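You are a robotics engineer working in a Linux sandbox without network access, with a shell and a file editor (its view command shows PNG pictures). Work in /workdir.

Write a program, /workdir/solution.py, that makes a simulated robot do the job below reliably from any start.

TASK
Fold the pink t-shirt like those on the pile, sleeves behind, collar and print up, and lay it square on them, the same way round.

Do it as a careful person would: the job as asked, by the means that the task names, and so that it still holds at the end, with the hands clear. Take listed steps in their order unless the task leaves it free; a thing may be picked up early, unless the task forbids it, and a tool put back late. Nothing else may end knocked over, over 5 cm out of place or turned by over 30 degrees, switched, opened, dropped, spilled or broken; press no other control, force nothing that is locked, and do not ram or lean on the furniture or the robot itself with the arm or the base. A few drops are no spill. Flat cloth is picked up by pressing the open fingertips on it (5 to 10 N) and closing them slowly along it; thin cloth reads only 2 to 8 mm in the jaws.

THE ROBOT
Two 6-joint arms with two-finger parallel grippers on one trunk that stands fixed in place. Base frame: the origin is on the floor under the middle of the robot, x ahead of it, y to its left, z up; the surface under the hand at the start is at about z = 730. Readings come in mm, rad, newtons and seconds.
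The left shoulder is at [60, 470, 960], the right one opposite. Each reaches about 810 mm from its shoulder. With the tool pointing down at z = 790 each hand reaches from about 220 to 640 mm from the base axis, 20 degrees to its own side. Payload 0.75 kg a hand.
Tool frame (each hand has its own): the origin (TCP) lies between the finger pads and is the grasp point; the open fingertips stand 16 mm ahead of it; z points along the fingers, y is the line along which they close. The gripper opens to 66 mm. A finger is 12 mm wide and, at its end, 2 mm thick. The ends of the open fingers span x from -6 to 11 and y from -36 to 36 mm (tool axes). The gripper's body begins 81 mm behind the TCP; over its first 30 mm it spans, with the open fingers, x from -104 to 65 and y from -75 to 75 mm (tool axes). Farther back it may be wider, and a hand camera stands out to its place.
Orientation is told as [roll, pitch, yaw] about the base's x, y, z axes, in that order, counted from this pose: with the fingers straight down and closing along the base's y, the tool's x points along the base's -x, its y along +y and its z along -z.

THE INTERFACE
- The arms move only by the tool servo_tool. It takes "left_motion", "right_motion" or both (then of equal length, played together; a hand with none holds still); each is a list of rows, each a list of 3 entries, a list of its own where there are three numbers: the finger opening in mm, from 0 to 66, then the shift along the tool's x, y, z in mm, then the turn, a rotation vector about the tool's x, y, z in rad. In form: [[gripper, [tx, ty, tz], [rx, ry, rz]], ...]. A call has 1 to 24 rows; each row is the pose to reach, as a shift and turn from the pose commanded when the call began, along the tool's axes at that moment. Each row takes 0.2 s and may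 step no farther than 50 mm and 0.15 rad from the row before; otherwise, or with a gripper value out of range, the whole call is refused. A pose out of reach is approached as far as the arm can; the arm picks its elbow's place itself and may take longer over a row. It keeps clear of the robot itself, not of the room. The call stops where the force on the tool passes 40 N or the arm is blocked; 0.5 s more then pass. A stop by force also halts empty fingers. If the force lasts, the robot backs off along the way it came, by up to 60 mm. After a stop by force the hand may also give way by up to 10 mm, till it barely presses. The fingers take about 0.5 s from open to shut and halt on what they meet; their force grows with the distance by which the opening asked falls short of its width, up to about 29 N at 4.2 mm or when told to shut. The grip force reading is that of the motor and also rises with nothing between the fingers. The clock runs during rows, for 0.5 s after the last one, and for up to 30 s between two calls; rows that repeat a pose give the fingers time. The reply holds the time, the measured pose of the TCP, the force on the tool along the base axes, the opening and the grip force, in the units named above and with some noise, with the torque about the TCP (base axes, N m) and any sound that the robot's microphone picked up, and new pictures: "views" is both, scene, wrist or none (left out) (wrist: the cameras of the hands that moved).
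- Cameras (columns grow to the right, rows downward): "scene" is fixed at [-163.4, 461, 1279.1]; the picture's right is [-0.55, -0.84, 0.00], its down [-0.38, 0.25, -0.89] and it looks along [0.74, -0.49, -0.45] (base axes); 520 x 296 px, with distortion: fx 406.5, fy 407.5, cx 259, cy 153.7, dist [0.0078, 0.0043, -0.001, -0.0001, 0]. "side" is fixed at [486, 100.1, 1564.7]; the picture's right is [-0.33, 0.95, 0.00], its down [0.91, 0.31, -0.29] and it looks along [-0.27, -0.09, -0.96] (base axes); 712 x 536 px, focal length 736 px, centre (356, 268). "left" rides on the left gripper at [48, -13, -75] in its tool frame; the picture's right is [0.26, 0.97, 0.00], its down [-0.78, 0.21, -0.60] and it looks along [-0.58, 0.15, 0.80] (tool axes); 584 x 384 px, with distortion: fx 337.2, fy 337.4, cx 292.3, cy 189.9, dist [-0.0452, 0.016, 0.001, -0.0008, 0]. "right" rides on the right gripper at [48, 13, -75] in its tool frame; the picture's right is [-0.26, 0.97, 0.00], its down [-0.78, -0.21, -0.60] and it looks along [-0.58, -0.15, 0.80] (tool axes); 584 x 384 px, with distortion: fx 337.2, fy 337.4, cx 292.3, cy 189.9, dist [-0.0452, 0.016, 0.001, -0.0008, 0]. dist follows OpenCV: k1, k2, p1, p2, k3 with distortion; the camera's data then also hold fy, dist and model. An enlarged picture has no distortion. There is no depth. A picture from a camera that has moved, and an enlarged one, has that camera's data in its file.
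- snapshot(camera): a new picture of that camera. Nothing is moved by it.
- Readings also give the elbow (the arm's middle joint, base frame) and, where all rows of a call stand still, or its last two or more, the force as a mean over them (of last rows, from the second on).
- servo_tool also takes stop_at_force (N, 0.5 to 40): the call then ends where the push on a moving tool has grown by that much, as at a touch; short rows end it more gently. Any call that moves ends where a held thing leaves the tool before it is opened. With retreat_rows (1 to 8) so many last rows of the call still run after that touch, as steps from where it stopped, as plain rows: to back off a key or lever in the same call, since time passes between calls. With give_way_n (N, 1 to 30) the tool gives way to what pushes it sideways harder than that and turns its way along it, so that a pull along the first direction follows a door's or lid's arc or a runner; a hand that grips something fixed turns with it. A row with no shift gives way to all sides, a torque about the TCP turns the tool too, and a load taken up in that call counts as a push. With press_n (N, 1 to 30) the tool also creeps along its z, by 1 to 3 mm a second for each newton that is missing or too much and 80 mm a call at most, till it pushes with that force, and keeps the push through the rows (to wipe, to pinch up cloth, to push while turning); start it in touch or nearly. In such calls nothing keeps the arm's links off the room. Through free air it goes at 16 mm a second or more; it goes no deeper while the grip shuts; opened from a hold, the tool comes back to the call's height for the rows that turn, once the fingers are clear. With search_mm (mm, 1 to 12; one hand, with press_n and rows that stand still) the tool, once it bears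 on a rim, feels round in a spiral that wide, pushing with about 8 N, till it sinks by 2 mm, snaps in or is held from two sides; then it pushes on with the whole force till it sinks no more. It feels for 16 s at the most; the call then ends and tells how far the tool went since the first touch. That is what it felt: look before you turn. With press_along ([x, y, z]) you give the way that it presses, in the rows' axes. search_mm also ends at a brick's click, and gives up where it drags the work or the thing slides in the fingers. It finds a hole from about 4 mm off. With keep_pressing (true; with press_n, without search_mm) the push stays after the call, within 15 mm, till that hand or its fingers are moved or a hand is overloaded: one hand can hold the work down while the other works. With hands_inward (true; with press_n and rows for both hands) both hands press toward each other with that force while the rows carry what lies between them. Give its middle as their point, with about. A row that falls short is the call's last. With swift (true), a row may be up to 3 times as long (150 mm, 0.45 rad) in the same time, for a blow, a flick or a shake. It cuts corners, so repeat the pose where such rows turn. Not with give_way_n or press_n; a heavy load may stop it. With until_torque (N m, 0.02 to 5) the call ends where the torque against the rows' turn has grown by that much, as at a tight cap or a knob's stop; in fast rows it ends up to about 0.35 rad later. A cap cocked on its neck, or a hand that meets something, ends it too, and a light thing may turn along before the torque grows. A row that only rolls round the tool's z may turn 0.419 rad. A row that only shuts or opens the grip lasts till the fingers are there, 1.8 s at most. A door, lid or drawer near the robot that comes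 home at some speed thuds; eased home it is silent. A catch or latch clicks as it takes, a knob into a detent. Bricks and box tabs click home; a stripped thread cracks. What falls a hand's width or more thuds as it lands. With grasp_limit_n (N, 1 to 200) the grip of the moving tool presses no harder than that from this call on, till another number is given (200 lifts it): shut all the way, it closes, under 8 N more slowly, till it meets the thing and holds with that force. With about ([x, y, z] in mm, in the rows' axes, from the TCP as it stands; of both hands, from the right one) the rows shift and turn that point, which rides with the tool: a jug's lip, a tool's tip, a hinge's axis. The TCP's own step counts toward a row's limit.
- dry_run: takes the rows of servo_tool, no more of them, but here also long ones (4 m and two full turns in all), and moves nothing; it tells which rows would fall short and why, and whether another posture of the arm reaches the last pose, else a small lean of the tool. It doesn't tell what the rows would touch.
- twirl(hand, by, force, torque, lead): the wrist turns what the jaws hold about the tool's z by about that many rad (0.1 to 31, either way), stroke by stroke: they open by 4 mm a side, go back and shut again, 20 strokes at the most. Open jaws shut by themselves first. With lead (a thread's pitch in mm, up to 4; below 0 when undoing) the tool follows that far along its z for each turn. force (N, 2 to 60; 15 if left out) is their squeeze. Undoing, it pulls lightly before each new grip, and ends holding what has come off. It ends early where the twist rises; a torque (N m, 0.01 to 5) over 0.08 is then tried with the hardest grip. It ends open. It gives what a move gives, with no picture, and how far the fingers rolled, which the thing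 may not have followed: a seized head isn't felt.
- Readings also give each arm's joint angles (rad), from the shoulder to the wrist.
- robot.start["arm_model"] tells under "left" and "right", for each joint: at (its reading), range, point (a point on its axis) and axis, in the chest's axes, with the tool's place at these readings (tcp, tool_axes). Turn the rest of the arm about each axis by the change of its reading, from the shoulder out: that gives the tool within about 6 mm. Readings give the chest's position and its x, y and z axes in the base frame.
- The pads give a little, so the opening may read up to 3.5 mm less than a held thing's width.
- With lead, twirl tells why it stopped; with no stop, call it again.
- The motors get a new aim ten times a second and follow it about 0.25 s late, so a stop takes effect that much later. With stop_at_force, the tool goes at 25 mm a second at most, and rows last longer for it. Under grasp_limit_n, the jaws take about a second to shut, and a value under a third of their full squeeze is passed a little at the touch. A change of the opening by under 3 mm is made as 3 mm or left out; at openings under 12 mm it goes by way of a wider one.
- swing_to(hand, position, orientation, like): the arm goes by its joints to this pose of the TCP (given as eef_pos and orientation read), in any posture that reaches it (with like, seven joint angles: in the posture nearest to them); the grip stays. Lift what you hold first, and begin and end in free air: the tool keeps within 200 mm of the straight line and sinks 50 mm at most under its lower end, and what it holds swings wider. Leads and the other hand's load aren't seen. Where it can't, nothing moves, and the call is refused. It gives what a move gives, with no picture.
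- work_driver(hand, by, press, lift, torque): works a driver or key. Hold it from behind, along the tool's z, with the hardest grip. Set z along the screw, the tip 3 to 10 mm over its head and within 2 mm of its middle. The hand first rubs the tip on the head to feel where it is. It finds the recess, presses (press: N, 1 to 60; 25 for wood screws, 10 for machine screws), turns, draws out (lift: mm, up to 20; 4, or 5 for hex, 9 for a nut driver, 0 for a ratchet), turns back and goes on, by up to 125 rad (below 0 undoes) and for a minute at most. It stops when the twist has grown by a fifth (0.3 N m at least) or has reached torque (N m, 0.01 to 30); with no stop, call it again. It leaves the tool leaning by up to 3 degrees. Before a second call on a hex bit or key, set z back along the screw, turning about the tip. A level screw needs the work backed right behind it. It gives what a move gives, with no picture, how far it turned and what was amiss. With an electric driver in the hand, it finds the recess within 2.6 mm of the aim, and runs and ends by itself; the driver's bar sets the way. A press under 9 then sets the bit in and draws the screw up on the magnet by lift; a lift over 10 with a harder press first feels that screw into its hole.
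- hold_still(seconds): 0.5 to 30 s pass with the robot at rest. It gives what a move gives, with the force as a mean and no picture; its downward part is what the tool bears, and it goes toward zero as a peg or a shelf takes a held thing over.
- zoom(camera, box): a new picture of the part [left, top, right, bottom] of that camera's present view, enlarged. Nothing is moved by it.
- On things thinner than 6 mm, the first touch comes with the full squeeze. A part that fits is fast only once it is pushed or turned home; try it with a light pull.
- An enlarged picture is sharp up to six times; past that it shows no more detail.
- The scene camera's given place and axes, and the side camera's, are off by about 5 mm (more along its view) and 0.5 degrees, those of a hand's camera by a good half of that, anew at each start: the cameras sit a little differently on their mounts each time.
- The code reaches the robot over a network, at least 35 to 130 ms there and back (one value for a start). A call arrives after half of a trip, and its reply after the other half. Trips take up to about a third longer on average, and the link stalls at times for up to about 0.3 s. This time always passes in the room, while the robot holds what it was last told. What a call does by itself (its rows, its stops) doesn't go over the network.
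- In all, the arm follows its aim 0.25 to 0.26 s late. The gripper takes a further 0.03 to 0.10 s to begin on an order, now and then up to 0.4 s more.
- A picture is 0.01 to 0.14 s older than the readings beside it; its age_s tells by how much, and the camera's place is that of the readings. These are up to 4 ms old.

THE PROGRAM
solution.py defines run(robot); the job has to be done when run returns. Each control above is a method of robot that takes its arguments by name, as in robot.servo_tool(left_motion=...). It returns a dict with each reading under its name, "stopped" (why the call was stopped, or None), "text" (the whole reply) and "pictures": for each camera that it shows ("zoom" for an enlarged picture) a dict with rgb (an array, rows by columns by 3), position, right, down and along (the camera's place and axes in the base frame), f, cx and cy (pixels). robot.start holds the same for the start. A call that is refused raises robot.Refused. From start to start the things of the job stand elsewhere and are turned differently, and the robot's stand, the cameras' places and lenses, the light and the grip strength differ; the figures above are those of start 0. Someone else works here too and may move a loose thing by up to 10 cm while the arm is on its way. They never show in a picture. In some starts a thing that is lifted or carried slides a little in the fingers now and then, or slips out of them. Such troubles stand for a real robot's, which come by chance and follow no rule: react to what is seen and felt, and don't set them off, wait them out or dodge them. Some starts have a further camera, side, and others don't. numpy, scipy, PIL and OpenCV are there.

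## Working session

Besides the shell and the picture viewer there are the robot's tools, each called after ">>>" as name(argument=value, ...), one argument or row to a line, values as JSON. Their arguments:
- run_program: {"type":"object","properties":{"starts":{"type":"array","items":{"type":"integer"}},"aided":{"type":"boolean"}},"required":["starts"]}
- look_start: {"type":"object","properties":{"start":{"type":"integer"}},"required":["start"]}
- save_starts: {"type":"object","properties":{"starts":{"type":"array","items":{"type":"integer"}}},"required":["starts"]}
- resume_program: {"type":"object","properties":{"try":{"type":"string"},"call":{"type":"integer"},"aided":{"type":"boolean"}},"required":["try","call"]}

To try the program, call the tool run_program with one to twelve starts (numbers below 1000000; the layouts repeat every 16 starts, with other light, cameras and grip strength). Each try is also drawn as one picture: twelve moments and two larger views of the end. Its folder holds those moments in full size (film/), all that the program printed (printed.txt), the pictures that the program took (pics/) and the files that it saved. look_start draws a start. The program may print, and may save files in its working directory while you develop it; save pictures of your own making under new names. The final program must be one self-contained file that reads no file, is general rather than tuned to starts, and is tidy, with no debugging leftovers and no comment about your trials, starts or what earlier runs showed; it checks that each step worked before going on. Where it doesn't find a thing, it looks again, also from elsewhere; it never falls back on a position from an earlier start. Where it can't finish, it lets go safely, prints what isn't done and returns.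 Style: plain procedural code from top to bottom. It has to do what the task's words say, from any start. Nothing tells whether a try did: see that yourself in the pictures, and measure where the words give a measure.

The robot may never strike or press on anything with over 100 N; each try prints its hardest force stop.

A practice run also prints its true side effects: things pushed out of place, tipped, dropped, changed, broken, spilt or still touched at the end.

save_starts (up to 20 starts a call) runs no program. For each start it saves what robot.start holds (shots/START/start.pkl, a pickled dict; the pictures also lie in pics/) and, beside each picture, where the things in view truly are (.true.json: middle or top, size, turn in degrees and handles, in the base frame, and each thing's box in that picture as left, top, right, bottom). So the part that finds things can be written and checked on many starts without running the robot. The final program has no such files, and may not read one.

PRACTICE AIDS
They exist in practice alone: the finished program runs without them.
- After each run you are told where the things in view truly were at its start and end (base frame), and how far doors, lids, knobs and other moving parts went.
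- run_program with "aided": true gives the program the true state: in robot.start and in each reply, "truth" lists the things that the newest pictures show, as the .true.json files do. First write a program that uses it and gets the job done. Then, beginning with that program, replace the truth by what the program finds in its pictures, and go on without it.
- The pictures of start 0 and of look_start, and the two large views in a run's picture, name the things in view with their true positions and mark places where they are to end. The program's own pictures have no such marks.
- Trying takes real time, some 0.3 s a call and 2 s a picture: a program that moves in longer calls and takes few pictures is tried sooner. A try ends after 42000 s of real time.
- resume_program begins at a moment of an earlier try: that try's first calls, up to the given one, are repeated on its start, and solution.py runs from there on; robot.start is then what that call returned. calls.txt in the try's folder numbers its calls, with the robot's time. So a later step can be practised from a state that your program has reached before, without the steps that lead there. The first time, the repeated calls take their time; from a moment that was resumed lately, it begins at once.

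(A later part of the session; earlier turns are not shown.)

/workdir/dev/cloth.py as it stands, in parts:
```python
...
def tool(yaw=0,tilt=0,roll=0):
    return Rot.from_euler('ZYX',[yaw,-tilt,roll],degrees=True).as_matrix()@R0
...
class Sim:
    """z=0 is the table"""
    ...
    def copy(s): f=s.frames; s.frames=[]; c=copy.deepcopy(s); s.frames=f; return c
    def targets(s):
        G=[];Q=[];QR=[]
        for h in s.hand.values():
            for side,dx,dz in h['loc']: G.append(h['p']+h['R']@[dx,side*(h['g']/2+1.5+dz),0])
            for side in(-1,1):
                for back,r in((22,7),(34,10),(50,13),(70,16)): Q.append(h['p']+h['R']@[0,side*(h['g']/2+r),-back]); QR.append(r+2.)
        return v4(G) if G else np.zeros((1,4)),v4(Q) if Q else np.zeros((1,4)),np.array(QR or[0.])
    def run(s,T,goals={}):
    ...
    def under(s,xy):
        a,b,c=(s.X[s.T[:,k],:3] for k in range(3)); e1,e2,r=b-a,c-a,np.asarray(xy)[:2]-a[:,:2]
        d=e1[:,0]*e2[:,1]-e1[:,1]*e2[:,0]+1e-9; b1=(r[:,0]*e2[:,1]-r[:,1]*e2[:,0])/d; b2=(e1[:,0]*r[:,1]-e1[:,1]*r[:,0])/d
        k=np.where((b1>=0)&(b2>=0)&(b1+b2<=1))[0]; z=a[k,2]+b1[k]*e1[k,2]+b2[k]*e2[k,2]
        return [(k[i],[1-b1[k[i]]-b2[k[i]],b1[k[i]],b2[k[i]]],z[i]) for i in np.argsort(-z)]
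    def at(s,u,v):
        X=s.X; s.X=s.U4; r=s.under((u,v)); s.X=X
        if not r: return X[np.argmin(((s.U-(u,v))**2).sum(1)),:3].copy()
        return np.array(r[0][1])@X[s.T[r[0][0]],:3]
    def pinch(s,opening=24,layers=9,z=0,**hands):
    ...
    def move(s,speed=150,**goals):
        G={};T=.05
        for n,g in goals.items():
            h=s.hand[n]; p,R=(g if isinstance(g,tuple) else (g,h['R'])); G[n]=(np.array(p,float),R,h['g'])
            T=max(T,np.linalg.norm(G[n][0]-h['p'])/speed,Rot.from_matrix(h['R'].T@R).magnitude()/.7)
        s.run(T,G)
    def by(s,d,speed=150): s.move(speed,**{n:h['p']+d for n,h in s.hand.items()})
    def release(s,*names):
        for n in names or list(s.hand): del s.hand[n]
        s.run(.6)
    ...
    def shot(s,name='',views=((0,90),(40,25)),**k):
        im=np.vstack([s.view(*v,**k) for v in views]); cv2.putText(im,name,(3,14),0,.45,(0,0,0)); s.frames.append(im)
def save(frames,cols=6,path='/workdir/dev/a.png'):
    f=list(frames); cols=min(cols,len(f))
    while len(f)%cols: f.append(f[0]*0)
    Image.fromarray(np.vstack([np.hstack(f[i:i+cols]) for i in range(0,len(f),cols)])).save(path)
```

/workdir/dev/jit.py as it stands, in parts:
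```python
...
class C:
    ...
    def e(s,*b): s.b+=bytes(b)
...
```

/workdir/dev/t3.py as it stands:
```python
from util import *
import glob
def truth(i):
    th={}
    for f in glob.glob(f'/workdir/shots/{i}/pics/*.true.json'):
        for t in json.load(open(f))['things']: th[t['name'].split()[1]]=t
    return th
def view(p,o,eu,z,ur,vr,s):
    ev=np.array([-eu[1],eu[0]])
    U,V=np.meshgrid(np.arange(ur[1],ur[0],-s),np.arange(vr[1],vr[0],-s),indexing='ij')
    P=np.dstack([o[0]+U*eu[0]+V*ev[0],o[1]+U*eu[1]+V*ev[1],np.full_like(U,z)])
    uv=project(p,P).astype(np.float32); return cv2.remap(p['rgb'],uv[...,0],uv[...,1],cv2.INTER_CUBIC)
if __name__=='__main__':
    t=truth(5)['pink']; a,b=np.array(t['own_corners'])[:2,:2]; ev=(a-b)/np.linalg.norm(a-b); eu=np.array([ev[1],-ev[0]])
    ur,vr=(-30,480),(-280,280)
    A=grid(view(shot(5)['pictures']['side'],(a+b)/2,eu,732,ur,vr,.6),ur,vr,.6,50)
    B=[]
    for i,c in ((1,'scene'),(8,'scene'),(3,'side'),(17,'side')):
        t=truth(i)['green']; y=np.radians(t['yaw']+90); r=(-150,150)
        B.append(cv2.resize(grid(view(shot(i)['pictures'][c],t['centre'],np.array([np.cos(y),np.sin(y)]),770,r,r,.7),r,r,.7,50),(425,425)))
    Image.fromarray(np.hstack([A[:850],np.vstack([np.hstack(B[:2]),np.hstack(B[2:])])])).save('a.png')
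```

View /workdir/dev/a.png

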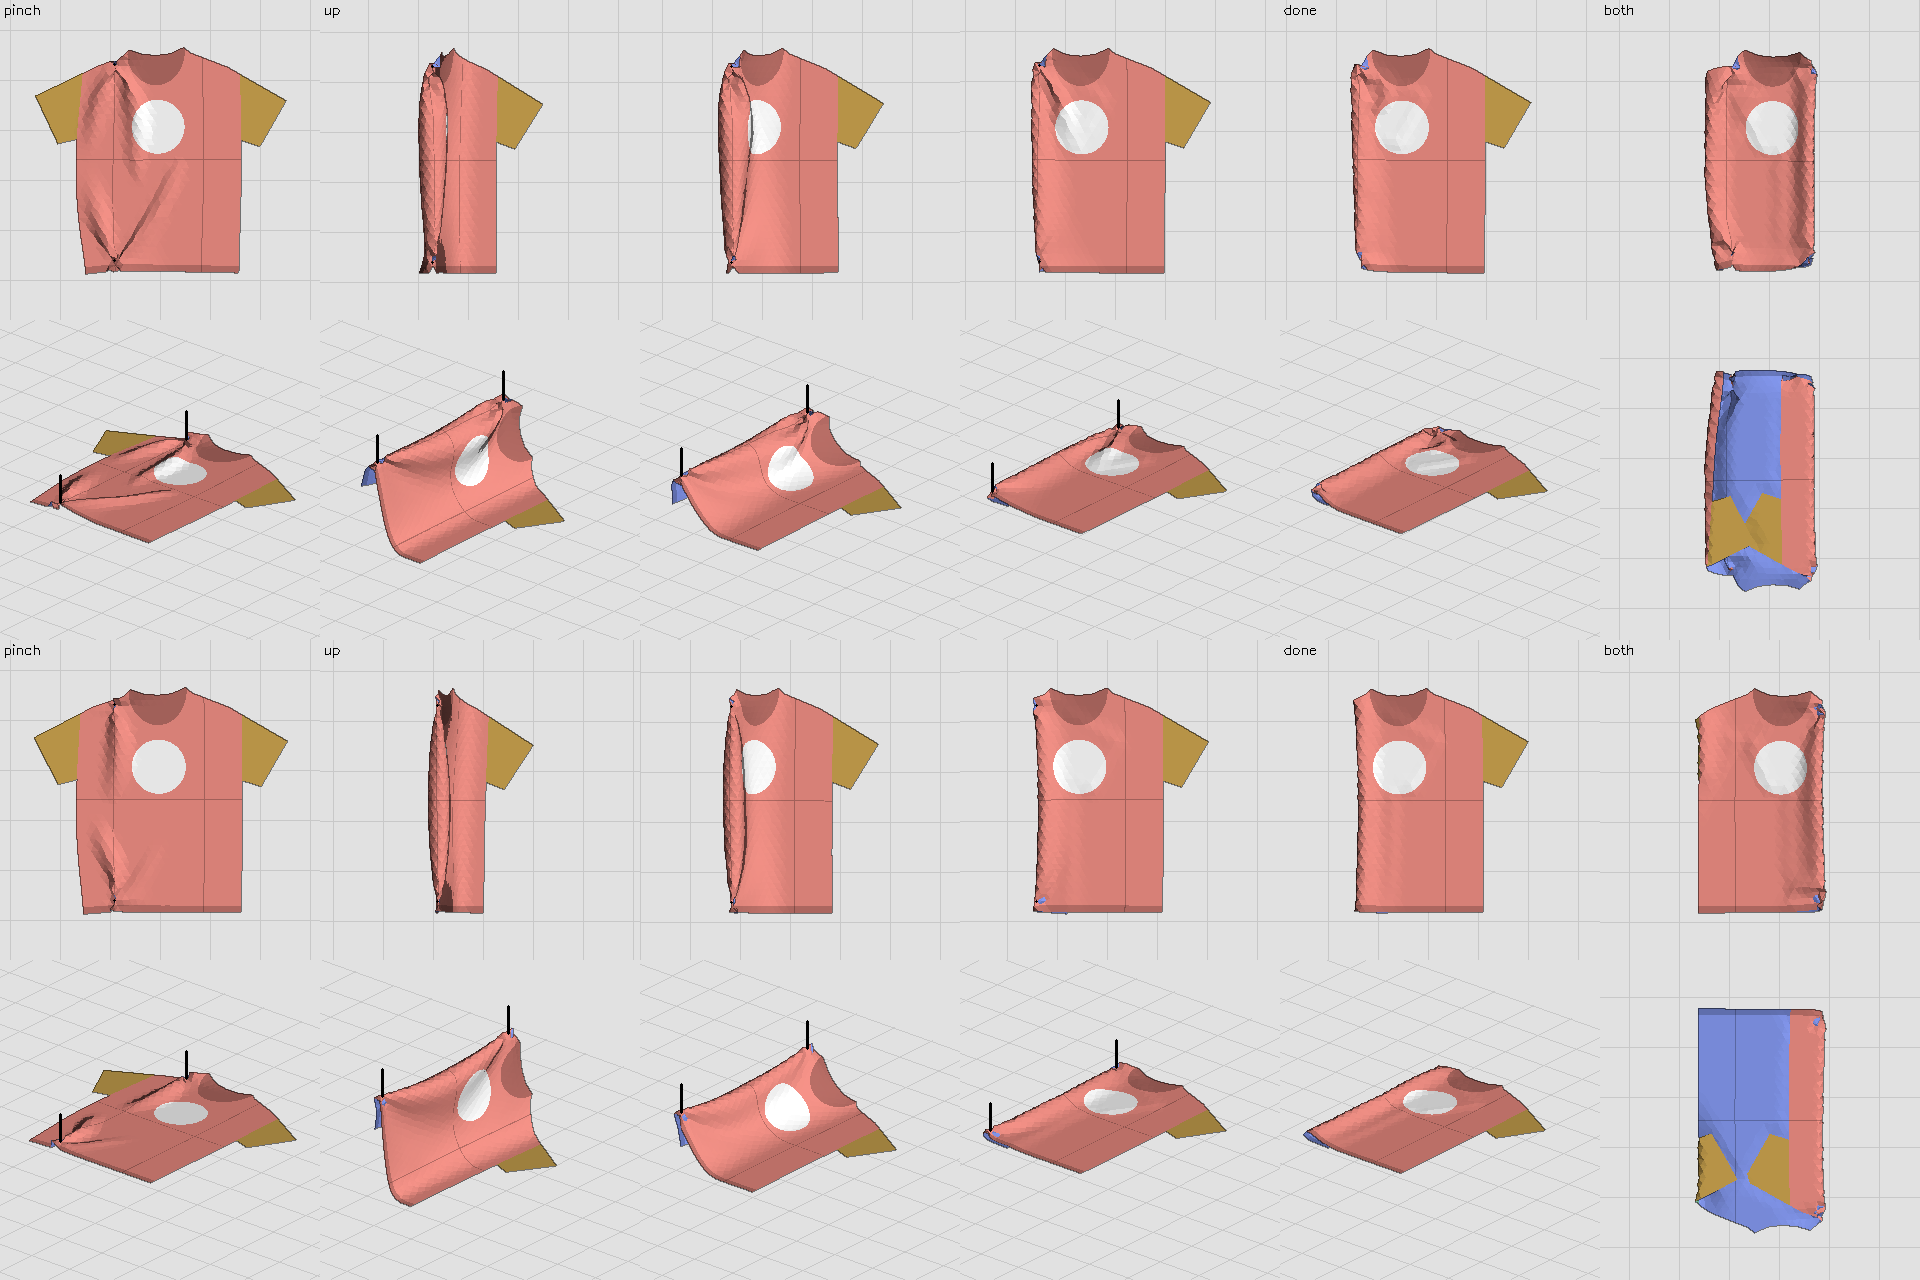

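```bash
cd /workdir/dev; cat > s4.py <<'E'
from cloth import *
import sys,pickle
Z=np.array([0,0,1.])
def flipfold(s,sg,v=88,op=16):
    A,B=s.at(412,sg*v),s.at(15,sg*v); d=(A-B)[:2]; yaw=np.degrees(np.arctan2(d[1],d[0])); d/=np.linalg.norm(d); n=sg*np.array([-d[1],d[0],0])
    s.pinch(op,a=(A,tool(yaw)),b=(B,tool(yaw)))
    s.by(370*Z-150*n); s.run(.3); s.shot('up')
    s.by(-200*Z-220*n); s.shot()
    s.by(-165*Z-190*n); s.release(); s.shot('done')
def arc(s,ends,h,n=8,rot=None):
    st={k:(s.hand[k]['p'].copy(),s.hand[k]['R']) for k in ends}
    for i in range(1,n+1):
        f=(1-np.cos(np.pi*i/n))/2
        s.move(**{k:(st[k][0]+(ends[k]-st[k][0])*f+Z*h[k]*np.sin(np.pi*i/n),st[k][1]) for k in ends})
def over(s,sg,v=96):
    P={'a':(335,238),'b':(14,152)}; g={};e={};h={}
    for k,(u,w) in P.items():
        g[k]=(s.at(u,sg*w),tool(90)); e[k]=s.at(u,sg*(2*v-w+6))+Z*12; h[k]=(w-v)*.8
    s.pinch(16,**g); arc(s,e,h); s.release(); s.shot('over')
def half(s):
    g={};e={};h={}
    for k,sg in(('a',1),('b',-1)):
        g[k]=(s.at(410,sg*68),tool(0)); e[k]=s.at(48,sg*68)+Z*20; h[k]=140
    s.pinch(20,**g); arc(s,e,h); s.release(); s.shot('half'); s.shot('',views=((0,-90),(90,5)))
if __name__=='__main__':
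    fr=[]
    for seed,c in ((0,19),(1,24)):
        s=Sim(c=c,soft=3e-5,seed=seed)
        flipfold(s,1); over(s,-1); half(s); fr+=s.frames; s.frames=[]
        pickle.dump(s,open(f'packet{seed}.pkl','wb'))
    save(fr,6)
E
python3 s4.py
```

```text
(no output)
```

View /workdir/dev/a.png

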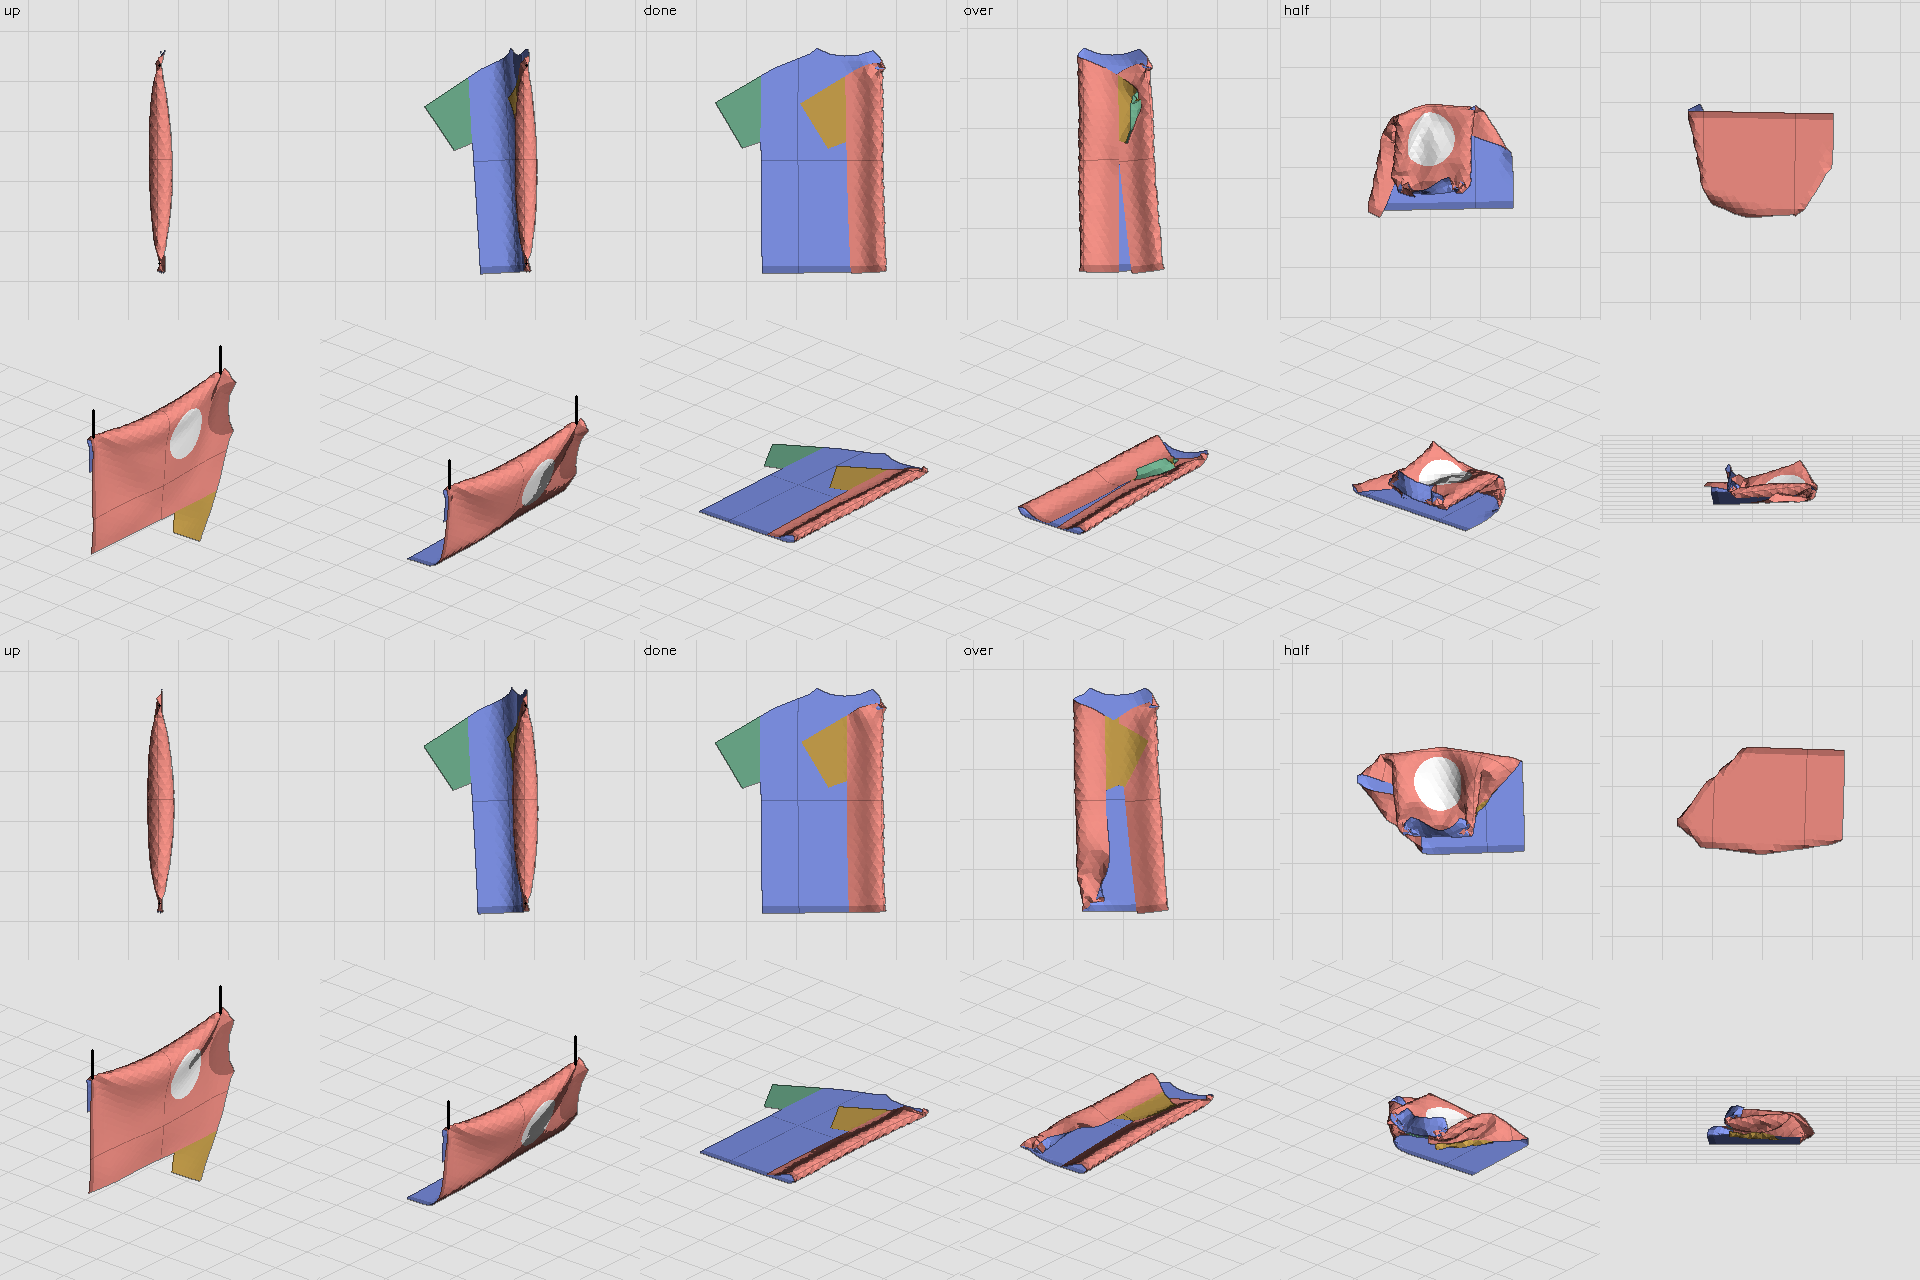

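```bash
cd /workdir/dev; cat > kin.py <<'E'
import math, time
import numpy as np, cv2
from scipy.spatial.transform import Rotation as Rot
from scipy.optimize import least_squares
R0=np.diag([-1.,1.,-1.])
SH={'left':np.array([60,470,960.]),'right':np.array([60,-470,960.])}
UP=np.array([0,0,1.])
TZ=730.
LIM={'wall':700.}
BODY=np.array([[x,y,z] for x,y,z in [(30,75,-95),(30,-75,-95),(-30,75,-95),(-30,-75,-95),(66,15,-92),(66,-15,-92),(-104,25,-97),(-104,-25,-97),(-104,25,-135),(-104,-25,-135),(25,35,-55),(25,-35,-55),(-20,35,-55),(-20,-35,-55),(30,75,-130),(30,-75,-130),(-30,75,-130),(-30,-75,-130)]],float)
def tool(yaw=0,tilt=0,roll=0):
    return Rot.from_euler('ZYX',[yaw,-tilt,roll],degrees=True).as_matrix()@R0
def joints(h,tip,R):
    w=tip-216*R[:,2]-SH[h]; r=math.hypot(w[0],w[1]); d=math.hypot(r,w[2])
    c=min(d,604.)
    a=math.atan2(r,w[2])-math.acos(min(1,(306**2+c*c-300**2)/(2*306*c)))
    b=math.atan2(r,w[2])+math.acos(min(1,(300**2+c*c-306**2)/(2*300*c)))
    rad=np.array([w[0]/r,w[1]/r,0]); f=rad*math.sin(b)+UP*math.cos(b); side=np.array([-rad[1],rad[0],0])
    n=np.cross(f,R[:,2]); s=np.linalg.norm(n); n=n/(s+1e-9)
    q6=math.atan2(s,f@R[:,2]); q5=math.atan2(np.cross(side,n)@f,side@n); q7=math.atan2(n@R[:,0],n@R[:,1])
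    return d,a-0.1974,q5,q6,q7
def strain(h,tip,R,floor=None):
    d,q2,q5,q6,q7=joints(h,tip,R); B=tip+BODY@R.T
    plat=np.minimum(190-B[:,0],843-B[:,2]).max()
    v=[d-592,(q2-1.19)*400,(0.3-q6)*200,(q6-2.1)*200,(abs(q5)-1.9)*100,(abs(q7)-2.9)*200,plat,B[:,0].max()-LIM['wall'],(floor or TZ+14)-B[:,2].min()]
    return np.maximum(v,0)
def level_pose(h,tip,yaw,tilt=0,flip=True,wy=1.):
    best=None
    for y0 in ((yaw,yaw+180) if flip else (yaw,)):
        sg=1 if y0==yaw else -1
        for t0 in (-30,0,30):
            f=lambda x:np.r_[(x[0]-y0)*wy/30,(x[1]-sg*tilt)/30,strain(h,tip,tool(*x))]
            s=least_squares(f,[y0,t0],diff_step=None,x_scale=10.)
            if best is None or s.cost<best.cost: best=s
    return best.x,best.cost,best.fun[2:].max()
def lean(h,tip,want,last):
    f=lambda x:np.r_[x*2,strain(h,tip,Rot.from_rotvec(x).as_matrix()@want)]
    if not strain(h,tip,want).any(): return want,0.
    s=least_squares(f,Rot.from_matrix(last@want.T).as_rotvec())
    return Rot.from_rotvec(s.x).as_matrix()@want,s.fun[3:].max()
E
cat > t4.py <<'E'
from kin import *
from t3 import truth,shot
d=shot(0)
for h in SH:
    R=Rot.from_euler('xyz',d[h+'_orientation']).as_matrix()@R0
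    print(np.round(joints(h,np.array(d[h+'_eef_pos'])+16*R[:,2],R),3),d[h+'_joint angles'])
for i in range(16):
    t=truth(i)['pink']; a,b=np.array(t['own_corners'])[:2,:2]; ev=(a-b)/np.linalg.norm(a-b); eu=np.array([ev[1],-ev[0]]); o=(a+b)/2
    yaw=np.degrees(np.arctan2(eu[1],eu[0])); LIM['wall']=t['neck'][0]+45
    s=f'{i:2d} {np.round(o)} {yaw:4.0f} '
    for far,near in(('left','right'),('right','left')):
        for sg in(1,-1):
            F=np.r_[o+408*eu+sg*90*ev,TZ]; N=np.r_[o+18*eu+sg*90*ev,TZ]
            x,c,m=level_pose(far,F,yaw,flip=False); y,e,n=level_pose(near,N,yaw,flip=False)
            s+=f'| {far[0]}{sg:+d} '+(f'({x[0]-yaw:3.0f},{x[1]:3.0f}) ({y[0]-yaw:3.0f},{y[1]:3.0f})' if max(m,n)<2 else f'   x {m:4.0f} {n:4.0f}      ')
    print(s)
E
python3 t4.py
```

```text
[ 4.68764e+02  5.00000e-03  0.00000e+00  1.58500e+00 -4.91000e-01] [0.494, 0.007, 0.0, 1.569, 0.0, 1.585, 0.49]
[ 5.71764e+02  5.08000e-01 -1.00000e-03  1.78400e+00  1.08300e+00] [1.091, 0.51, 0.0, 0.871, 0.0, 1.784, 1.084]
 0 [222. 126.]   -9 | l+1    x    0   65      | l-1    x   27    0      | r+1    x   97    0      | r-1 ( 29, 42) (  2,-18)
 1 [232. 134.]    2 | l+1    x    0   68      | l-1    x   65    0      | r+1    x  148    0      | r-1    x   83    0      
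 2 [214. -36.]    1 | l+1    x   62    0      | l-1    x   90    0      | r+1    x   79    0      | r-1 (  6, 22) (-118, 47)
 3 [192.  10.]    0 | l+1 ( -6, 20) (-22,-28)| l-1    x   79    0      | r+1    x   83    0      | r-1 (  9, 25) ( 10,-26)
 4 [196. 102.]    0 | l+1    x    0   57      | l-1    x   65    0      | r+1    x  104    0      | r-1    x   69    0      
 5 [269. -48.]  -10 | l+1    x   87    0      | l-1    x  139    0      | r+1    x   78    0      | r-1 (  5, 19) (-73, 15)
 6 [234. 104.]    3 | l+1    x    0   62      | l-1    x   69    0      | r+1    x  133    0      | r-1    x   80    0      
 7 [236.  84.]   11 | l+1    x    0   58      | l-1 (-29, 44) (  0,  0)| r+1    x  148    0      | r-1    x   88    0      
 8 [ 186. -129.]    2 | l+1    x   68    0      | l-1    x  107    0      | r+1    x   61    0      | r-1    x    0   61      
 9 [212. 162.]  -10 | l+1    x    0   73      | l-1 (-18, 42) (  3,-24)| r+1    x  107    0      | r-1 ( 35, 45) (  3,-24)
10 [192. 168.]   -1 | l+1    x    0   76      | l-1 ( -9, 26) ( -9,-27)| r+1    x  141    0      | r-1    x   78    0      
11 [232. -64.]   -0 | l+1    x   70    0      | l-1    x   99    0      | r+1    x   77    0      | r-1 (  5, 22) ( 58,-32)
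12 [251. 164.]   -7 | l+1    x    0   75      | l-1    x   70    0      | r+1    x  145    0      | r-1    x   79    0      
13 [272. -60.]  -11 | l+1    x   90    0      | l-1    x  152    0      | r+1    x   75    0      | r-1 (  3, 16) (-71, 19)
14 [218. -24.]   -2 | l+1    x   64    0      | l-1    x   91    0      | r+1    x   79    0      | r-1 (  6, 21) ( 39,-19)
15 [222.  36.]    3 | l+1 ( -4, 19) (113, 47)| l-1    x   77    0      | r+1    x   94    0      | r-1    x   67    0      
```

```bash
cd /workdir/dev; cat >> cloth.py <<'E'
def press(s,opening=24,layers=9,**hands):
    for n,(xy,R) in hands.items():
        p=np.array([xy[0],xy[1],s.th/2]); h=dict(p=p,R=R,g=float(opening),loc=[],tri=[],bar=[])
        for side in(-1,1):
            for dx in(-4,4):
                for t,b,zz in s.under(p+R@[dx,side*(opening/2+1.5),0])[:layers]:
                    h['loc'].append((side,dx,0)); h['tri'].append(list(s.T[t])); h['bar'].append(b)
        s.hand[n]=h
def rigid(s,c,ang,d=(0,0),n=6,speed=150):
    for k in range(n):
        Q=Rot.from_euler('z',ang/n,degrees=True).as_matrix(); cc=np.r_[c,0]+np.r_[d,0]*k/n
        s.move(speed,**{q:(cc+Q@(h['p']-cc)+np.r_[d,0]/n,Q@h['R']) for q,h in s.hand.items()})
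E
cat > s5.py <<'E'
from cloth import *
fr=[]
for c,mu in ((15,.6),(19,.5)):
  for pts,ang,d in ((((330,200),(40,-130)),90,(0,0)),(((300,120),(100,-100)),90,(0,0)),(((240,0),),90,(0,0)),(((240,120),(240,-120)),45,(0,0)),(((240,140),),0,(0,150)),(((240,0),),0,(0,150))):
    s=Sim(c=c,soft=3e-5,mu=mu)
    press(s,60 if len(pts)==1 else 20,**{str(i):(s.at(*p),tool(0)) for i,p in enumerate(pts)})
    rigid(s,s.at(235,0)[:2],ang,d); s.shot(views=((0,90),)); fr+=s.frames
save(fr,6)
E
python3 s5.py
```

```text
(no output)
```

View /workdir/dev/a.png

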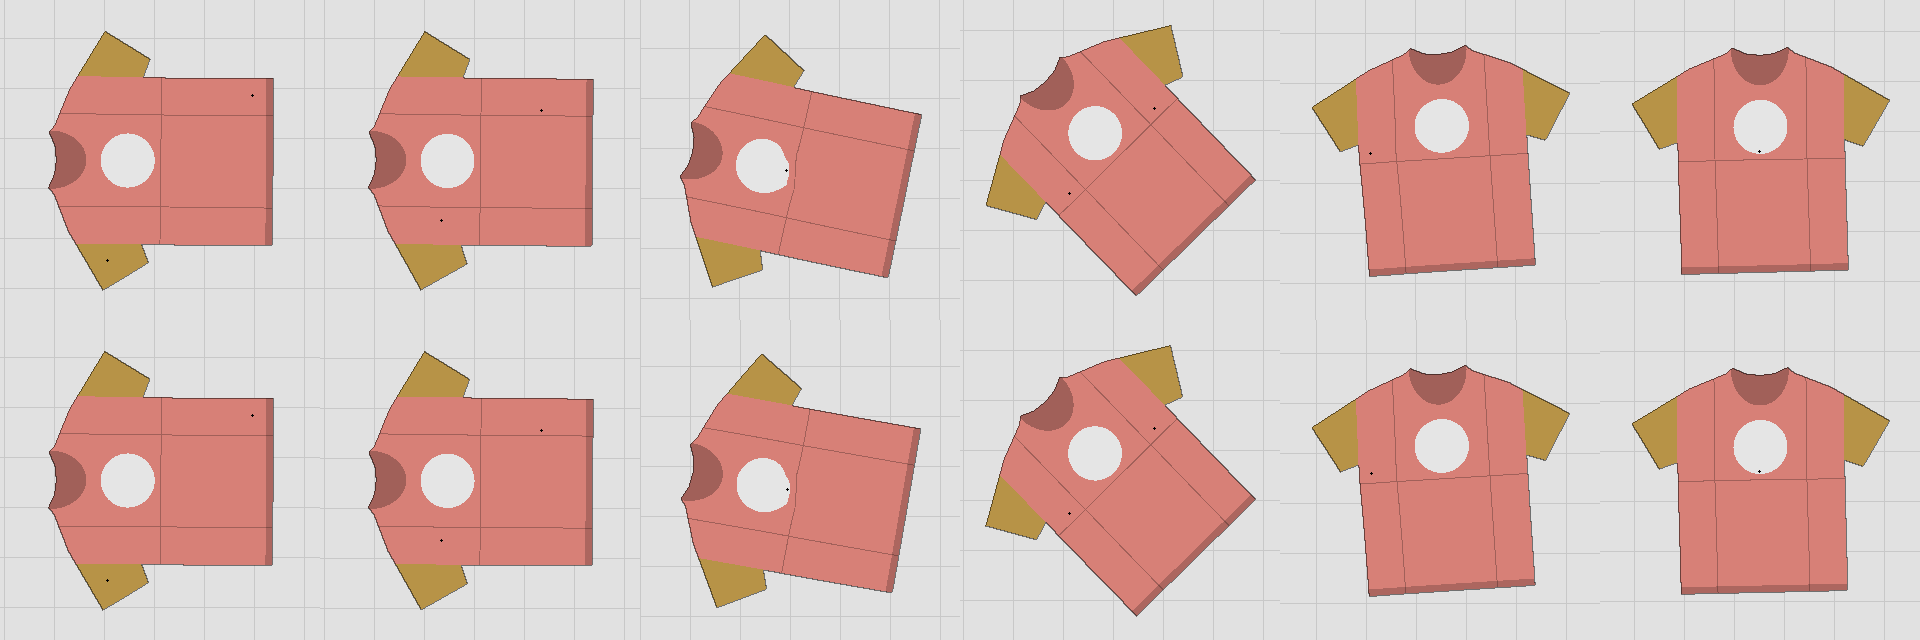

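```bash
cd /workdir/dev; cat > lib1.py <<'E'
import math, time
import numpy as np, cv2
from scipy.spatial.transform import Rotation as Rot
R0=np.diag([-1.,1.,-1.])
SH={'left':np.array([60,470,960.]),'right':np.array([60,-470,960.])}
UP=np.array([0,0,1.])
TZ=730.
S={'wall':700.}
BODY=np.array([(x,y,z) for x in(-28,28) for y in(-75,75) for z in(-97,-130)]+[(x,y,z) for x,z in((66,-92),(-104,-97),(-104,-135)) for y in(-22,22)]+[(x,y,-55) for x in(-18,22) for y in(-35,35)],float)
class Halt(Exception): pass
def tool(yaw=0,tilt=0,roll=0):
    a=np.stack(np.broadcast_arrays(yaw,-np.asarray(tilt),roll),-1)
    return Rot.from_euler('ZYX',a,degrees=True).as_matrix()@R0
def dot(a,b): return (a*b).sum(-1)
def strains(h,tip,R):
    z=R[...,2]; w=tip-216*z-SH[h]; r=np.hypot(w[...,0],w[...,1]); d=np.hypot(r,w[...,2]); c=np.minimum(d,604)
    e=np.arctan2(r,w[...,2]); a=e-np.arccos(np.clip((306**2+c*c-300**2)/(612*c),-1,1)); b=e+np.arccos(np.clip((300**2+c*c-306**2)/(600*c),-1,1))
    rad=w*[1,1,0]/r[...,None]; f=rad*np.sin(b)[...,None]+UP*np.cos(b)[...,None]; side=np.cross(UP,rad)
    n=np.cross(f,z); q6=np.arctan2(np.linalg.norm(n,axis=-1),dot(f,z)); q5=np.arctan2(dot(np.cross(side,n),f),dot(side,n)); q7=np.arctan2(dot(n,R[...,0]),dot(n,R[...,1]))
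    B=np.asarray(tip)[...,None,:]+np.einsum('...ij,kj->...ki',R,BODY)
    v=[d-590,(a-1.38)*400,(0.3-q6)*200,(q6-2.1)*200,(abs(q5)-1.9)*100,(abs(q7)-2.85)*200,np.minimum(192-B[...,0],848-B[...,2]).max(-1),B[...,0].max(-1)-S['wall'],TZ+15-B[...,2].min(-1)]
    return np.maximum(np.stack(v,-1),0)
def strain(h,tip,R): return strains(h,tip,R).max(-1)
def level_pose(h,tip,yaw,tilt=0,wy=1.):
    Y,T=[a.ravel() for a in np.meshgrid(np.arange(-60,61,3),np.arange(-51,52,3))]
    R=tool(yaw+Y,T); s=strain(h,np.asarray(tip,float),R); k=np.argmin(s*s+(wy*Y/30)**2+((T-tilt)/30)**2)
    return R[k],(Y[k],T[k],round(s[k],1))
LEAN=np.radians(np.stack(np.meshgrid(np.arange(-65,66,5),np.arange(-65,66,5),0,indexing='ij'),-1).reshape(-1,3))
LEANR=Rot.from_rotvec(LEAN).as_matrix(); LEAND=((LEAN[:,None]-LEAN[None])**2).sum(-1)
def lean_path(h,P,W):
    cost=np.where((LEAN**2).sum(1)<1e-9,0,1e9); back=[]
    for p,w in zip(P,W):
        c=cost[None]+LEAND*12; back.append(c.argmin(1)); cost=c.min(1)+(LEAN**2).sum(1)+strain(h,p,LEANR@w)**2/4
    k=[cost.argmin()]
    for b in back[:0:-1]: k.append(b[k[-1]])
    L=LEAN[k[::-1]].copy()
    if len(L)>2: L[1:-1]=(L[:-2]+2*L[1:-1]+L[2:])/4
    R=Rot.from_rotvec(L).as_matrix()@W; s=strains(h,P,R)
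    if s.max()>4: print('   strain',h,np.round(s.max(0)),'at',np.round(P[s.max(1).argmax()]))
    return R
def ori(rpy): return Rot.from_euler('xyz',rpy).as_matrix()@R0
def note(r): S['r']=r; return r
def rot(h): return ori(S['r'][h+'_orientation'])
def tip(h): return np.array(S['r'][h+'_eef_pos'],float)+16*rot(h)[:,2]
def force(h): return np.array(S['r'][h+'_ft_force'],float)
def init(robot):
    S['robot']=robot; note(robot.start); S['t0']=time.time()
    for h in SH:
        w=S['r'][h+'_grip_width']; S[h]=dict(p=tip(h),R=rot(h),g=min(66,w) if w>12 else 0)
def extra(r): return [l for l in r['text'].split('\n') if not l.startswith(('time_s','left_','right_','chest','left joints','right joints'))]
def show(tag):
    r=S['r']; s=f"[{tag}] t={r['time_s']:.1f} real={time.time()-S['t0']:.0f}"
    for h in SH: s+=f" | {h[0]} {np.round(tip(h))} c{np.round(S[h]['p']-tip(h))} F{np.round(force(h))} w{r[h+'_grip_width']}/{r[h+'_gripper_force']}"
    print(s.replace('. ',' ').replace('.]',']').replace('  ',' '))
def turn(A,B): return Rot.from_matrix(A.T@B).as_rotvec()
def blend(A,B,f): return A@Rot.from_rotvec(turn(A,B)*f).as_matrix()
def play(paths,views='none',**kw):
    """paths: hand -> list of (tip,R,g)"""
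    out={h:[] for h in paths}; last={h:(S[h]['p'],S[h]['R'],S[h]['g']) for h in paths}
    for row in zip(*paths.values()):
        row=dict(zip(paths,row))
        m=int(np.ceil(max(max(np.linalg.norm(row[h][0]-last[h][0])/46,np.linalg.norm(turn(last[h][1],row[h][1]))/.145,1) for h in row)))
        for h,(p,R,g) in row.items():
            out[h]+=[(last[h][0]+(p-last[h][0])*k/m,blend(last[h][1],R,k/m),g) for k in range(1,m+1)]
        last=row
    n=len(next(iter(out.values()))); size=int(np.ceil(n/np.ceil(n/24)))
    for a in range(0,n,size):
        args={}
        for h,path in out.items():
            c=S[h]
            args[h+'_motion']=[[float(g),(c['R'].T@(p-16*R[:,2]-c['p']+16*c['R'][:,2])).tolist(),turn(c['R'],R).tolist()] for p,R,g in path[a:a+size]]
        r=note(S['robot'].servo_tool(views=views if a+size>=n else 'none',**args,**kw))
        if extra(r): print('   TEXT',extra(r))
        for h,path in out.items():
            p,R,g=path[a:a+size][-1]; S[h]=dict(p=np.array(p,float),R=R,g=g)
            if 'press_n' in kw: S[h]['p']=np.r_[p[:2],tip(h)[2]-7] if 'press_along' in kw else p+R[:,2]*((tip(h)-p)@R[:,2]+7)
        if r['stopped'] or 'out of reach' in r['text'] or any(np.linalg.norm(S[h]['p']-tip(h))>40 for h in out):
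            show('HALT')
            for h in out: S[h]['p']=tip(h); S[h]['R']=rot(h)
            raise Halt()
    return r
def path(goals,step=35,lean=True,**kw):
    """goals: hand -> (list of tips, final R or None[, g])"""
    pts={h:np.vstack([S[h]['p'],np.atleast_2d(np.array(g[0],float))]) for h,g in goals.items()}
    seg=np.max([np.linalg.norm(np.diff(p,axis=0),axis=1) for p in pts.values()],0)+1e-6; s=np.r_[0,np.cumsum(seg)]
    Rs={h:(S[h]['R'] if len(g)<2 or g[1] is None else g[1]) for h,g in goals.items()}
    n=int(np.ceil(max(s[-1]/step,max(np.linalg.norm(turn(S[h]['R'],Rs[h])) for h in goals)/.14,1)))
    if n>3: d=np.r_[.5,np.ones(n-1),.5]; f=np.cumsum(d)/d.sum()
    else: f=np.arange(1,n+1)/n
    out={}
    for h,g in goals.items():
        P=np.stack([np.interp(f*s[-1],s,pts[h][:,k]) for k in range(3)],1); W=np.array([blend(S[h]['R'],Rs[h],x) for x in f])
        out[h]=list(zip(P,lean_path(h,P,W) if lean else W,[g[2] if len(g)>2 else S[h]['g']]*len(P)))
    return play(out,**kw)
def go(step=40,lean=True,**goals): return path(goals,step,lean)
def correct(targets,gain=(.8,.8,1)):
    go(lean=False,**{h:(S[h]['p']+(np.array(t)-tip(h))*gain,) for h,t in targets.items()})
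def snap(*cams): return [S['robot'].snapshot(camera=c)['pictures'][c] for c in cams]
def pink():
    return [t for t in S['r']['truth'] if 'pink' in t['name']][0]
def pshirt():
    for t in S['r'].get('truth') or []:
        if 'pink' in t['name']: print('    TRUE',{k:(np.array(v).astype(int).tolist() if k!='lies_open' else v) for k,v in t.items() if k in('centre','own_corners','neck','top_z','lies_open')})
def look(*cams):
    for c in cams or('scene','side'): note(dict(S['r'],truth=S['robot'].snapshot(camera=c).get('truth') or S['r'].get('truth')))
    pshirt()
def frame():
    t=pink(); a,b=np.array(t['own_corners'][0][:2]),np.array(t['own_corners'][1][:2])
    o=(a+b)/2; ev=(a-b)/np.linalg.norm(a-b); eu=np.array([ev[1],-ev[0]])
    return o,eu,ev
def P3(xy,z=0): return np.array([xy[0],xy[1],TZ+z],float)
def approach(gr,opening,z=0):
    go(**{h:(P3(p,z+70),R,opening) for h,(p,R) in gr.items()})
    go(step=25,lean=False,**{h:(P3(p,z+25),R,opening) for h,(p,R) in gr.items()})
    correct({h:P3(p,z+12) for h,(p,R) in gr.items()}); show('near')
def hold(hs,gs,**kw): return play({h:[(S[h]['p'],S[h]['R'],g) for g in gs] for h in hs},**kw)
def pinch(gr,opening=24,press=6,z=0):
    approach(gr,opening,z)
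    hold(gr,[opening]*3+[opening*.66,opening*.33,0,0],press_n=press); show('shut')
def let_go(hs,opening=30,up=60):
    hold(hs,[opening]*2)
    go(step=25,**{h:(S[h]['p']+UP*up,) for h in hs})
def park():
    go(left=([300,430,950],tool(-10)),right=([300,-430,950],tool(10)))
E
cat > e4.py <<'E'
def run(robot):
    init(robot); o,eu,ev=frame(); S['wall']=pink()['neck'][0]+50; yaw=np.degrees(np.arctan2(eu[1],eu[0]))
    at=lambda u,v:o+u*eu+v*ev
    A,B=at(270,130),at(130,-120)
    approach({'left':(A,level_pose('left',P3(A),yaw-45)[0]),'right':(B,level_pose('right',P3(B),yaw-20)[0])},24)
    hold(SH,[24]*3,press_n=5); show('pressed')
    c0=at(225,0); c1=np.array([425,20.]); n=14; rows={'left':[],'right':[]}
    for k in range(1,n+1):
        Q=Rot.from_euler('z',(90-yaw)*k/n,degrees=True).as_matrix()
        for h,p in(('left',A),('right',B)):
            rows[h].append((S[h]['p']+np.r_[c0+(c1-c0)*k/n+Q[:2,:2]@(p-c0)-p,0],Q@S[h]['R'],24))
    for h in rows: print(h,np.round(strains(h,np.array([r[0] for r in rows[h]]),np.array([r[1] for r in rows[h]])).max(0)))
    play(rows,press_n=5); show('slid')
    go(**{h:(S[h]['p']+UP*80,) for h in SH}); look()
    o,eu,ev=frame(); yaw=np.degrees(np.arctan2(eu[1],eu[0]))
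    F,N=at(408,-88),at(18,-88)
    pinch({'left':(F,level_pose('left',P3(F),yaw,-10)[0]),'right':(N,level_pose('right',P3(N),yaw,10)[0])},20)
    def line(x,z): return dict(left=[x,20+183,TZ+z],right=[x,20-207,TZ+z])
    def along(*w,R={}):
        go(step=35,**{h:([line(*q)[h] for q in w],R.get(h)) for h in SH})
    along((520,120)); show('lift'); look('scene')
    along((560,280),(600,370)); show('hang'); look('scene')
    along((560,300),(440,180),(320,70),(275,25),R={'left':tool(90,-10),'right':tool(90,10)}); show('low'); look('scene')
    correct(line(268,8)); show('down')
    let_go(SH); park(); show('parked'); look()
E
cat lib1.py e4.py > ../solution.py
```

```text
(no output)
```

>>> run_program(
  starts=[2,14,3,4],
  aided=true,
)

```text
start 2: the program crashed; ended at 8 s after 5 calls; force stops 0; side effects: shirt is still touched; picture: runs/006_start2/film.png
truly, at the start (base frame, mm): stencilled pink t-shirt middle [446.0, -35.0, 732.0], its own corners (two of the hem, then the upper outer ends) [[213.0, 130.0, 732.0], [216.0, -203.0, 732.0], [563.0, -286.0, 733.0], [559.0, 218.0, 733.0]], the middle of its top edge [649.0, -33.0, 732.0], 100% lying open; folded green t-shirt middle [422.0, -545.0, 761.0], turned -60.0 degrees; folded yellow t-shirt middle [428.0, -540.0, 740.0], turned -62.0 degrees
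truly, at the end (base frame, mm): stencilled pink t-shirt middle [432.0, 23.0, 732.0], its own corners (two of the hem, then the upper outer ends) [[223.0, -165.0, 732.0], [549.0, -236.0, 732.0], [696.0, 82.0, 721.0], [207.0, 183.0, 732.0]], the middle of its top edge [471.0, 219.0, 732.0], 100% lying open
[near] t=3.8 real=5 | l [482 94 742] c[-1 6 -5] F[ 0 -2 1] w24.2/0.1 | r [ 348 -155 742] c[-6 -1 -6] F[2 1 2] w23.5/0.0
[pressed] t=4.9 real=14 | l [482 95 733] c[-0 5 -7] F[ 1 -2 3] w24.2/0.0 | r [ 346 -155 734] c[-5 -1 -7] F[-1 -0 2] w23.5/0.0
left [0. 0. 0. 0. 0. 0. 0. 0. 0.]
right [32. 55.  0.  0.  0.  0.  0.  0.  0.]
   TEXT ['right hand out of reach, approached as far as the arm can: row 13 (row 13: joint 2 at its end (1 is at the shoulder); short by 8.0 mm and 0.052 rad)']
[HALT] t=8.1 real=81 | l [310 81 731] c[-17 -12 -7] F[-1 6 8] w24.2/0.1 | r [ 529 -100 732] c[12 24 -7] F[-9 -8 6] w23.5/0.0
Traceback (most recent call last):
  File "solution.py", line 137, in run
    play(rows,press_n=5); show('slid')
    ~~~~^^^^^^^^^^^^^^^^
  File "solution.py", line 80, in play
    raise Halt()
<run_path>.Halt

start 14: the program crashed; ended at 8 s after 5 calls; force stops 0; side effects: shirt is still touched; picture: runs/006_start14/film.png
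truly, at the start (base frame, mm): stencilled pink t-shirt middle [449.0, -34.0, 732.0], its own corners (two of the hem, then the upper outer ends) [[225.0, 142.0, 732.0], [211.0, -191.0, 732.0], [553.0, -291.0, 733.0], [574.0, 213.0, 733.0]], the middle of its top edge [652.0, -43.0, 732.0], 100% lying open; folded green t-shirt middle [383.0, -454.0, 761.0], turned -99.0 degrees; folded yellow t-shirt middle [393.0, -457.0, 740.0], turned -101.0 degrees
truly, at the end (base frame, mm): stencilled pink t-shirt middle [436.0, 23.0, 732.0], its own corners (two of the hem, then the upper outer ends) [[230.0, -166.0, 732.0], [555.0, -233.0, 732.0], [704.0, 87.0, 732.0], [208.0, 178.0, 732.0]], the middle of its top edge [471.0, 219.0, 732.0], 100% lying open; folded yellow t-shirt middle [393.0, -457.0, 740.0], turned -101.0 degrees; folded green t-shirt middle [383.0, -454.0, 761.0], turned -99.0 degrees
[near] t=3.9 real=5 | l [494 92 743] c[-1 6 -7] F[ 1 -1 1] w24.1/0.0 | r [ 345 -149 742] c[-5 -2 -6] F[0 0 2] w24.1/0.1
[pressed] t=5.1 real=15 | l [494 93 734] c[-1 6 -7] F[ 0 -1 1] w24.1/0.1 | r [ 344 -150 735] c[-4 -1 -7] F[-1 -2 5] w24.1/0.0
left [0. 0. 0. 0. 0. 0. 0. 0. 0.]
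right [32. 55.  0.  0.  0.  0.  0.  0.  0.]
   TEXT ['right hand out of reach, approached as far as the arm can: row 13 (row 13: joint 2 at its end (1 is at the shoulder); short by 7.0 mm and 0.035 rad)']
[HALT] t=8.3 real=67 | l [312 80 732] c[-17 -11 -7] F[-1 5 8] w24.1/0.0 | r [ 529 -100 735] c[13 23 -7] F[-9 -7 6] w24.1/0.1
Traceback (most recent call last):
  File "solution.py", line 137, in run
    play(rows,press_n=5); show('slid')
    ~~~~^^^^^^^^^^^^^^^^
  File "solution.py", line 80, in play
    raise Halt()
<run_path>.Halt

start 3: the program crashed; ended at 9 s after 5 calls; force stops 0; side effects: shirt is still touched; picture: runs/006_start3/film.png
truly, at the start (base frame, mm): stencilled pink t-shirt middle [424.0, 12.0, 732.0], its own corners (two of the hem, then the upper outer ends) [[192.0, 177.0, 732.0], [193.0, -156.0, 732.0], [540.0, -240.0, 733.0], [537.0, 265.0, 733.0]], the middle of its top edge [627.0, 13.0, 732.0], 100% lying open; folded green t-shirt middle [439.0, -446.0, 761.0], turned -109.0 degrees; folded yellow t-shirt middle [449.0, -443.0, 740.0], turned -112.0 degrees
truly, at the end (base frame, mm): stencilled pink t-shirt middle [428.0, 24.0, 732.0], its own corners (two of the hem, then the upper outer ends) [[214.0, -153.0, 732.0], [538.0, -231.0, 732.0], [696.0, 69.0, 724.0], [208.0, 186.0, 733.0]], the middle of its top edge [474.0, 215.0, 732.0], 100% lying open; folded yellow t-shirt middle [449.0, -443.0, 740.0], turned -112.0 degrees; folded green t-shirt middle [439.0, -446.0, 761.0], turned -109.0 degrees
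[near] t=3.9 real=8 | l [462 139 742] c[-1 5 -6] F[ 0 -1 2] w23.8/0.0 | r [ 325 -108 742] c[-6 -5 -6] F[2 1 1] w23.8/0.2
[pressed] t=5.1 real=18 | l [462 140 734] c[-1 4 -7] F[-1 -1 3] w23.8/0.1 | r [ 325 -109 734] c[-6 -4 -7] F[0 0 2] w23.8/0.0
left [0. 0. 0. 0. 0. 0. 0. 0. 0.]
right [30. 55.  0.  0.  0.  0.  0.  0.  0.]
   TEXT ['right hand out of reach, approached as far as the arm can: row 13 (row 13: joint 2 at its end (1 is at the shoulder); short by 8.0 mm and 0.052 rad)']
[HALT] t=8.6 real=78 | l [308 83 733] c[-14 -15 -7] F[-0 4 8] w23.5/0.1 | r [523 -92 733] c[18 13 -7] F[-10 -9  6] w23.5/0.0
Traceback (most recent call last):
  File "solution.py", line 137, in run
    play(rows,press_n=5); show('slid')
    ~~~~^^^^^^^^^^^^^^^^
  File "solution.py", line 80, in play
    raise Halt()
<run_path>.Halt

start 4: the program crashed; ended at 9 s after 5 calls; force stops 0; side effects: shirt is still touched; picture: runs/006_start4/film.png
truly, at the start (base frame, mm): stencilled pink t-shirt middle [428.0, 103.0, 732.0], its own corners (two of the hem, then the upper outer ends) [[196.0, 269.0, 732.0], [197.0, -64.0, 732.0], [544.0, -149.0, 733.0], [542.0, 356.0, 733.0]], the middle of its top edge [631.0, 104.0, 732.0], 100% lying open; folded green t-shirt middle [378.0, -385.0, 761.0], turned -91.0 degrees
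truly, at the end (base frame, mm): stencilled pink t-shirt middle [420.0, 34.0, 732.0], its own corners (two of the hem, then the upper outer ends) [[210.0, -143.0, 732.0], [531.0, -222.0, 732.0], [690.0, 96.0, 732.0], [194.0, 183.0, 733.0]], the middle of its top edge [457.0, 227.0, 732.0], 100% lying open
[near] t=4.4 real=5 | l [467 231 742] c[-2 6 -6] F[ 1 -0 2] w24.2/0.1 | r [327 -16 742] c[-1 -5 -8] F[0 1 2] w24.5/0.1
[pressed] t=5.6 real=19 | l [466 232 733] c[-2 5 -7] F[-1 -0 2] w24.2/0.1 | r [328 -16 734] c[-1 -5 -7] F[1 1 4] w24.5/0.2
left [0. 0. 0. 0. 0. 0. 0. 0. 0.]
right [33. 55.  0.  0.  0.  0.  0.  0.  0.]
   TEXT ['right hand out of reach, approached as far as the arm can: row 13 (row 13: joint 2 at its end (1 is at the shoulder); short by 13.0 mm and 0.105 rad)']
[HALT] t=8.9 real=82 | l [307 91 730] c[-14 -22 -7] F[-1 6 7] w24.2/0.5 | r [517 -83 733] c[28 5 -7] F[-11 -7  6] w23.5/0.1
Traceback (most recent call last):
  File "solution.py", line 137, in run
    play(rows,press_n=5); show('slid')
    ~~~~^^^^^^^^^^^^^^^^
  File "solution.py", line 80, in play
    raise Halt()
<run_path>.Halt
```

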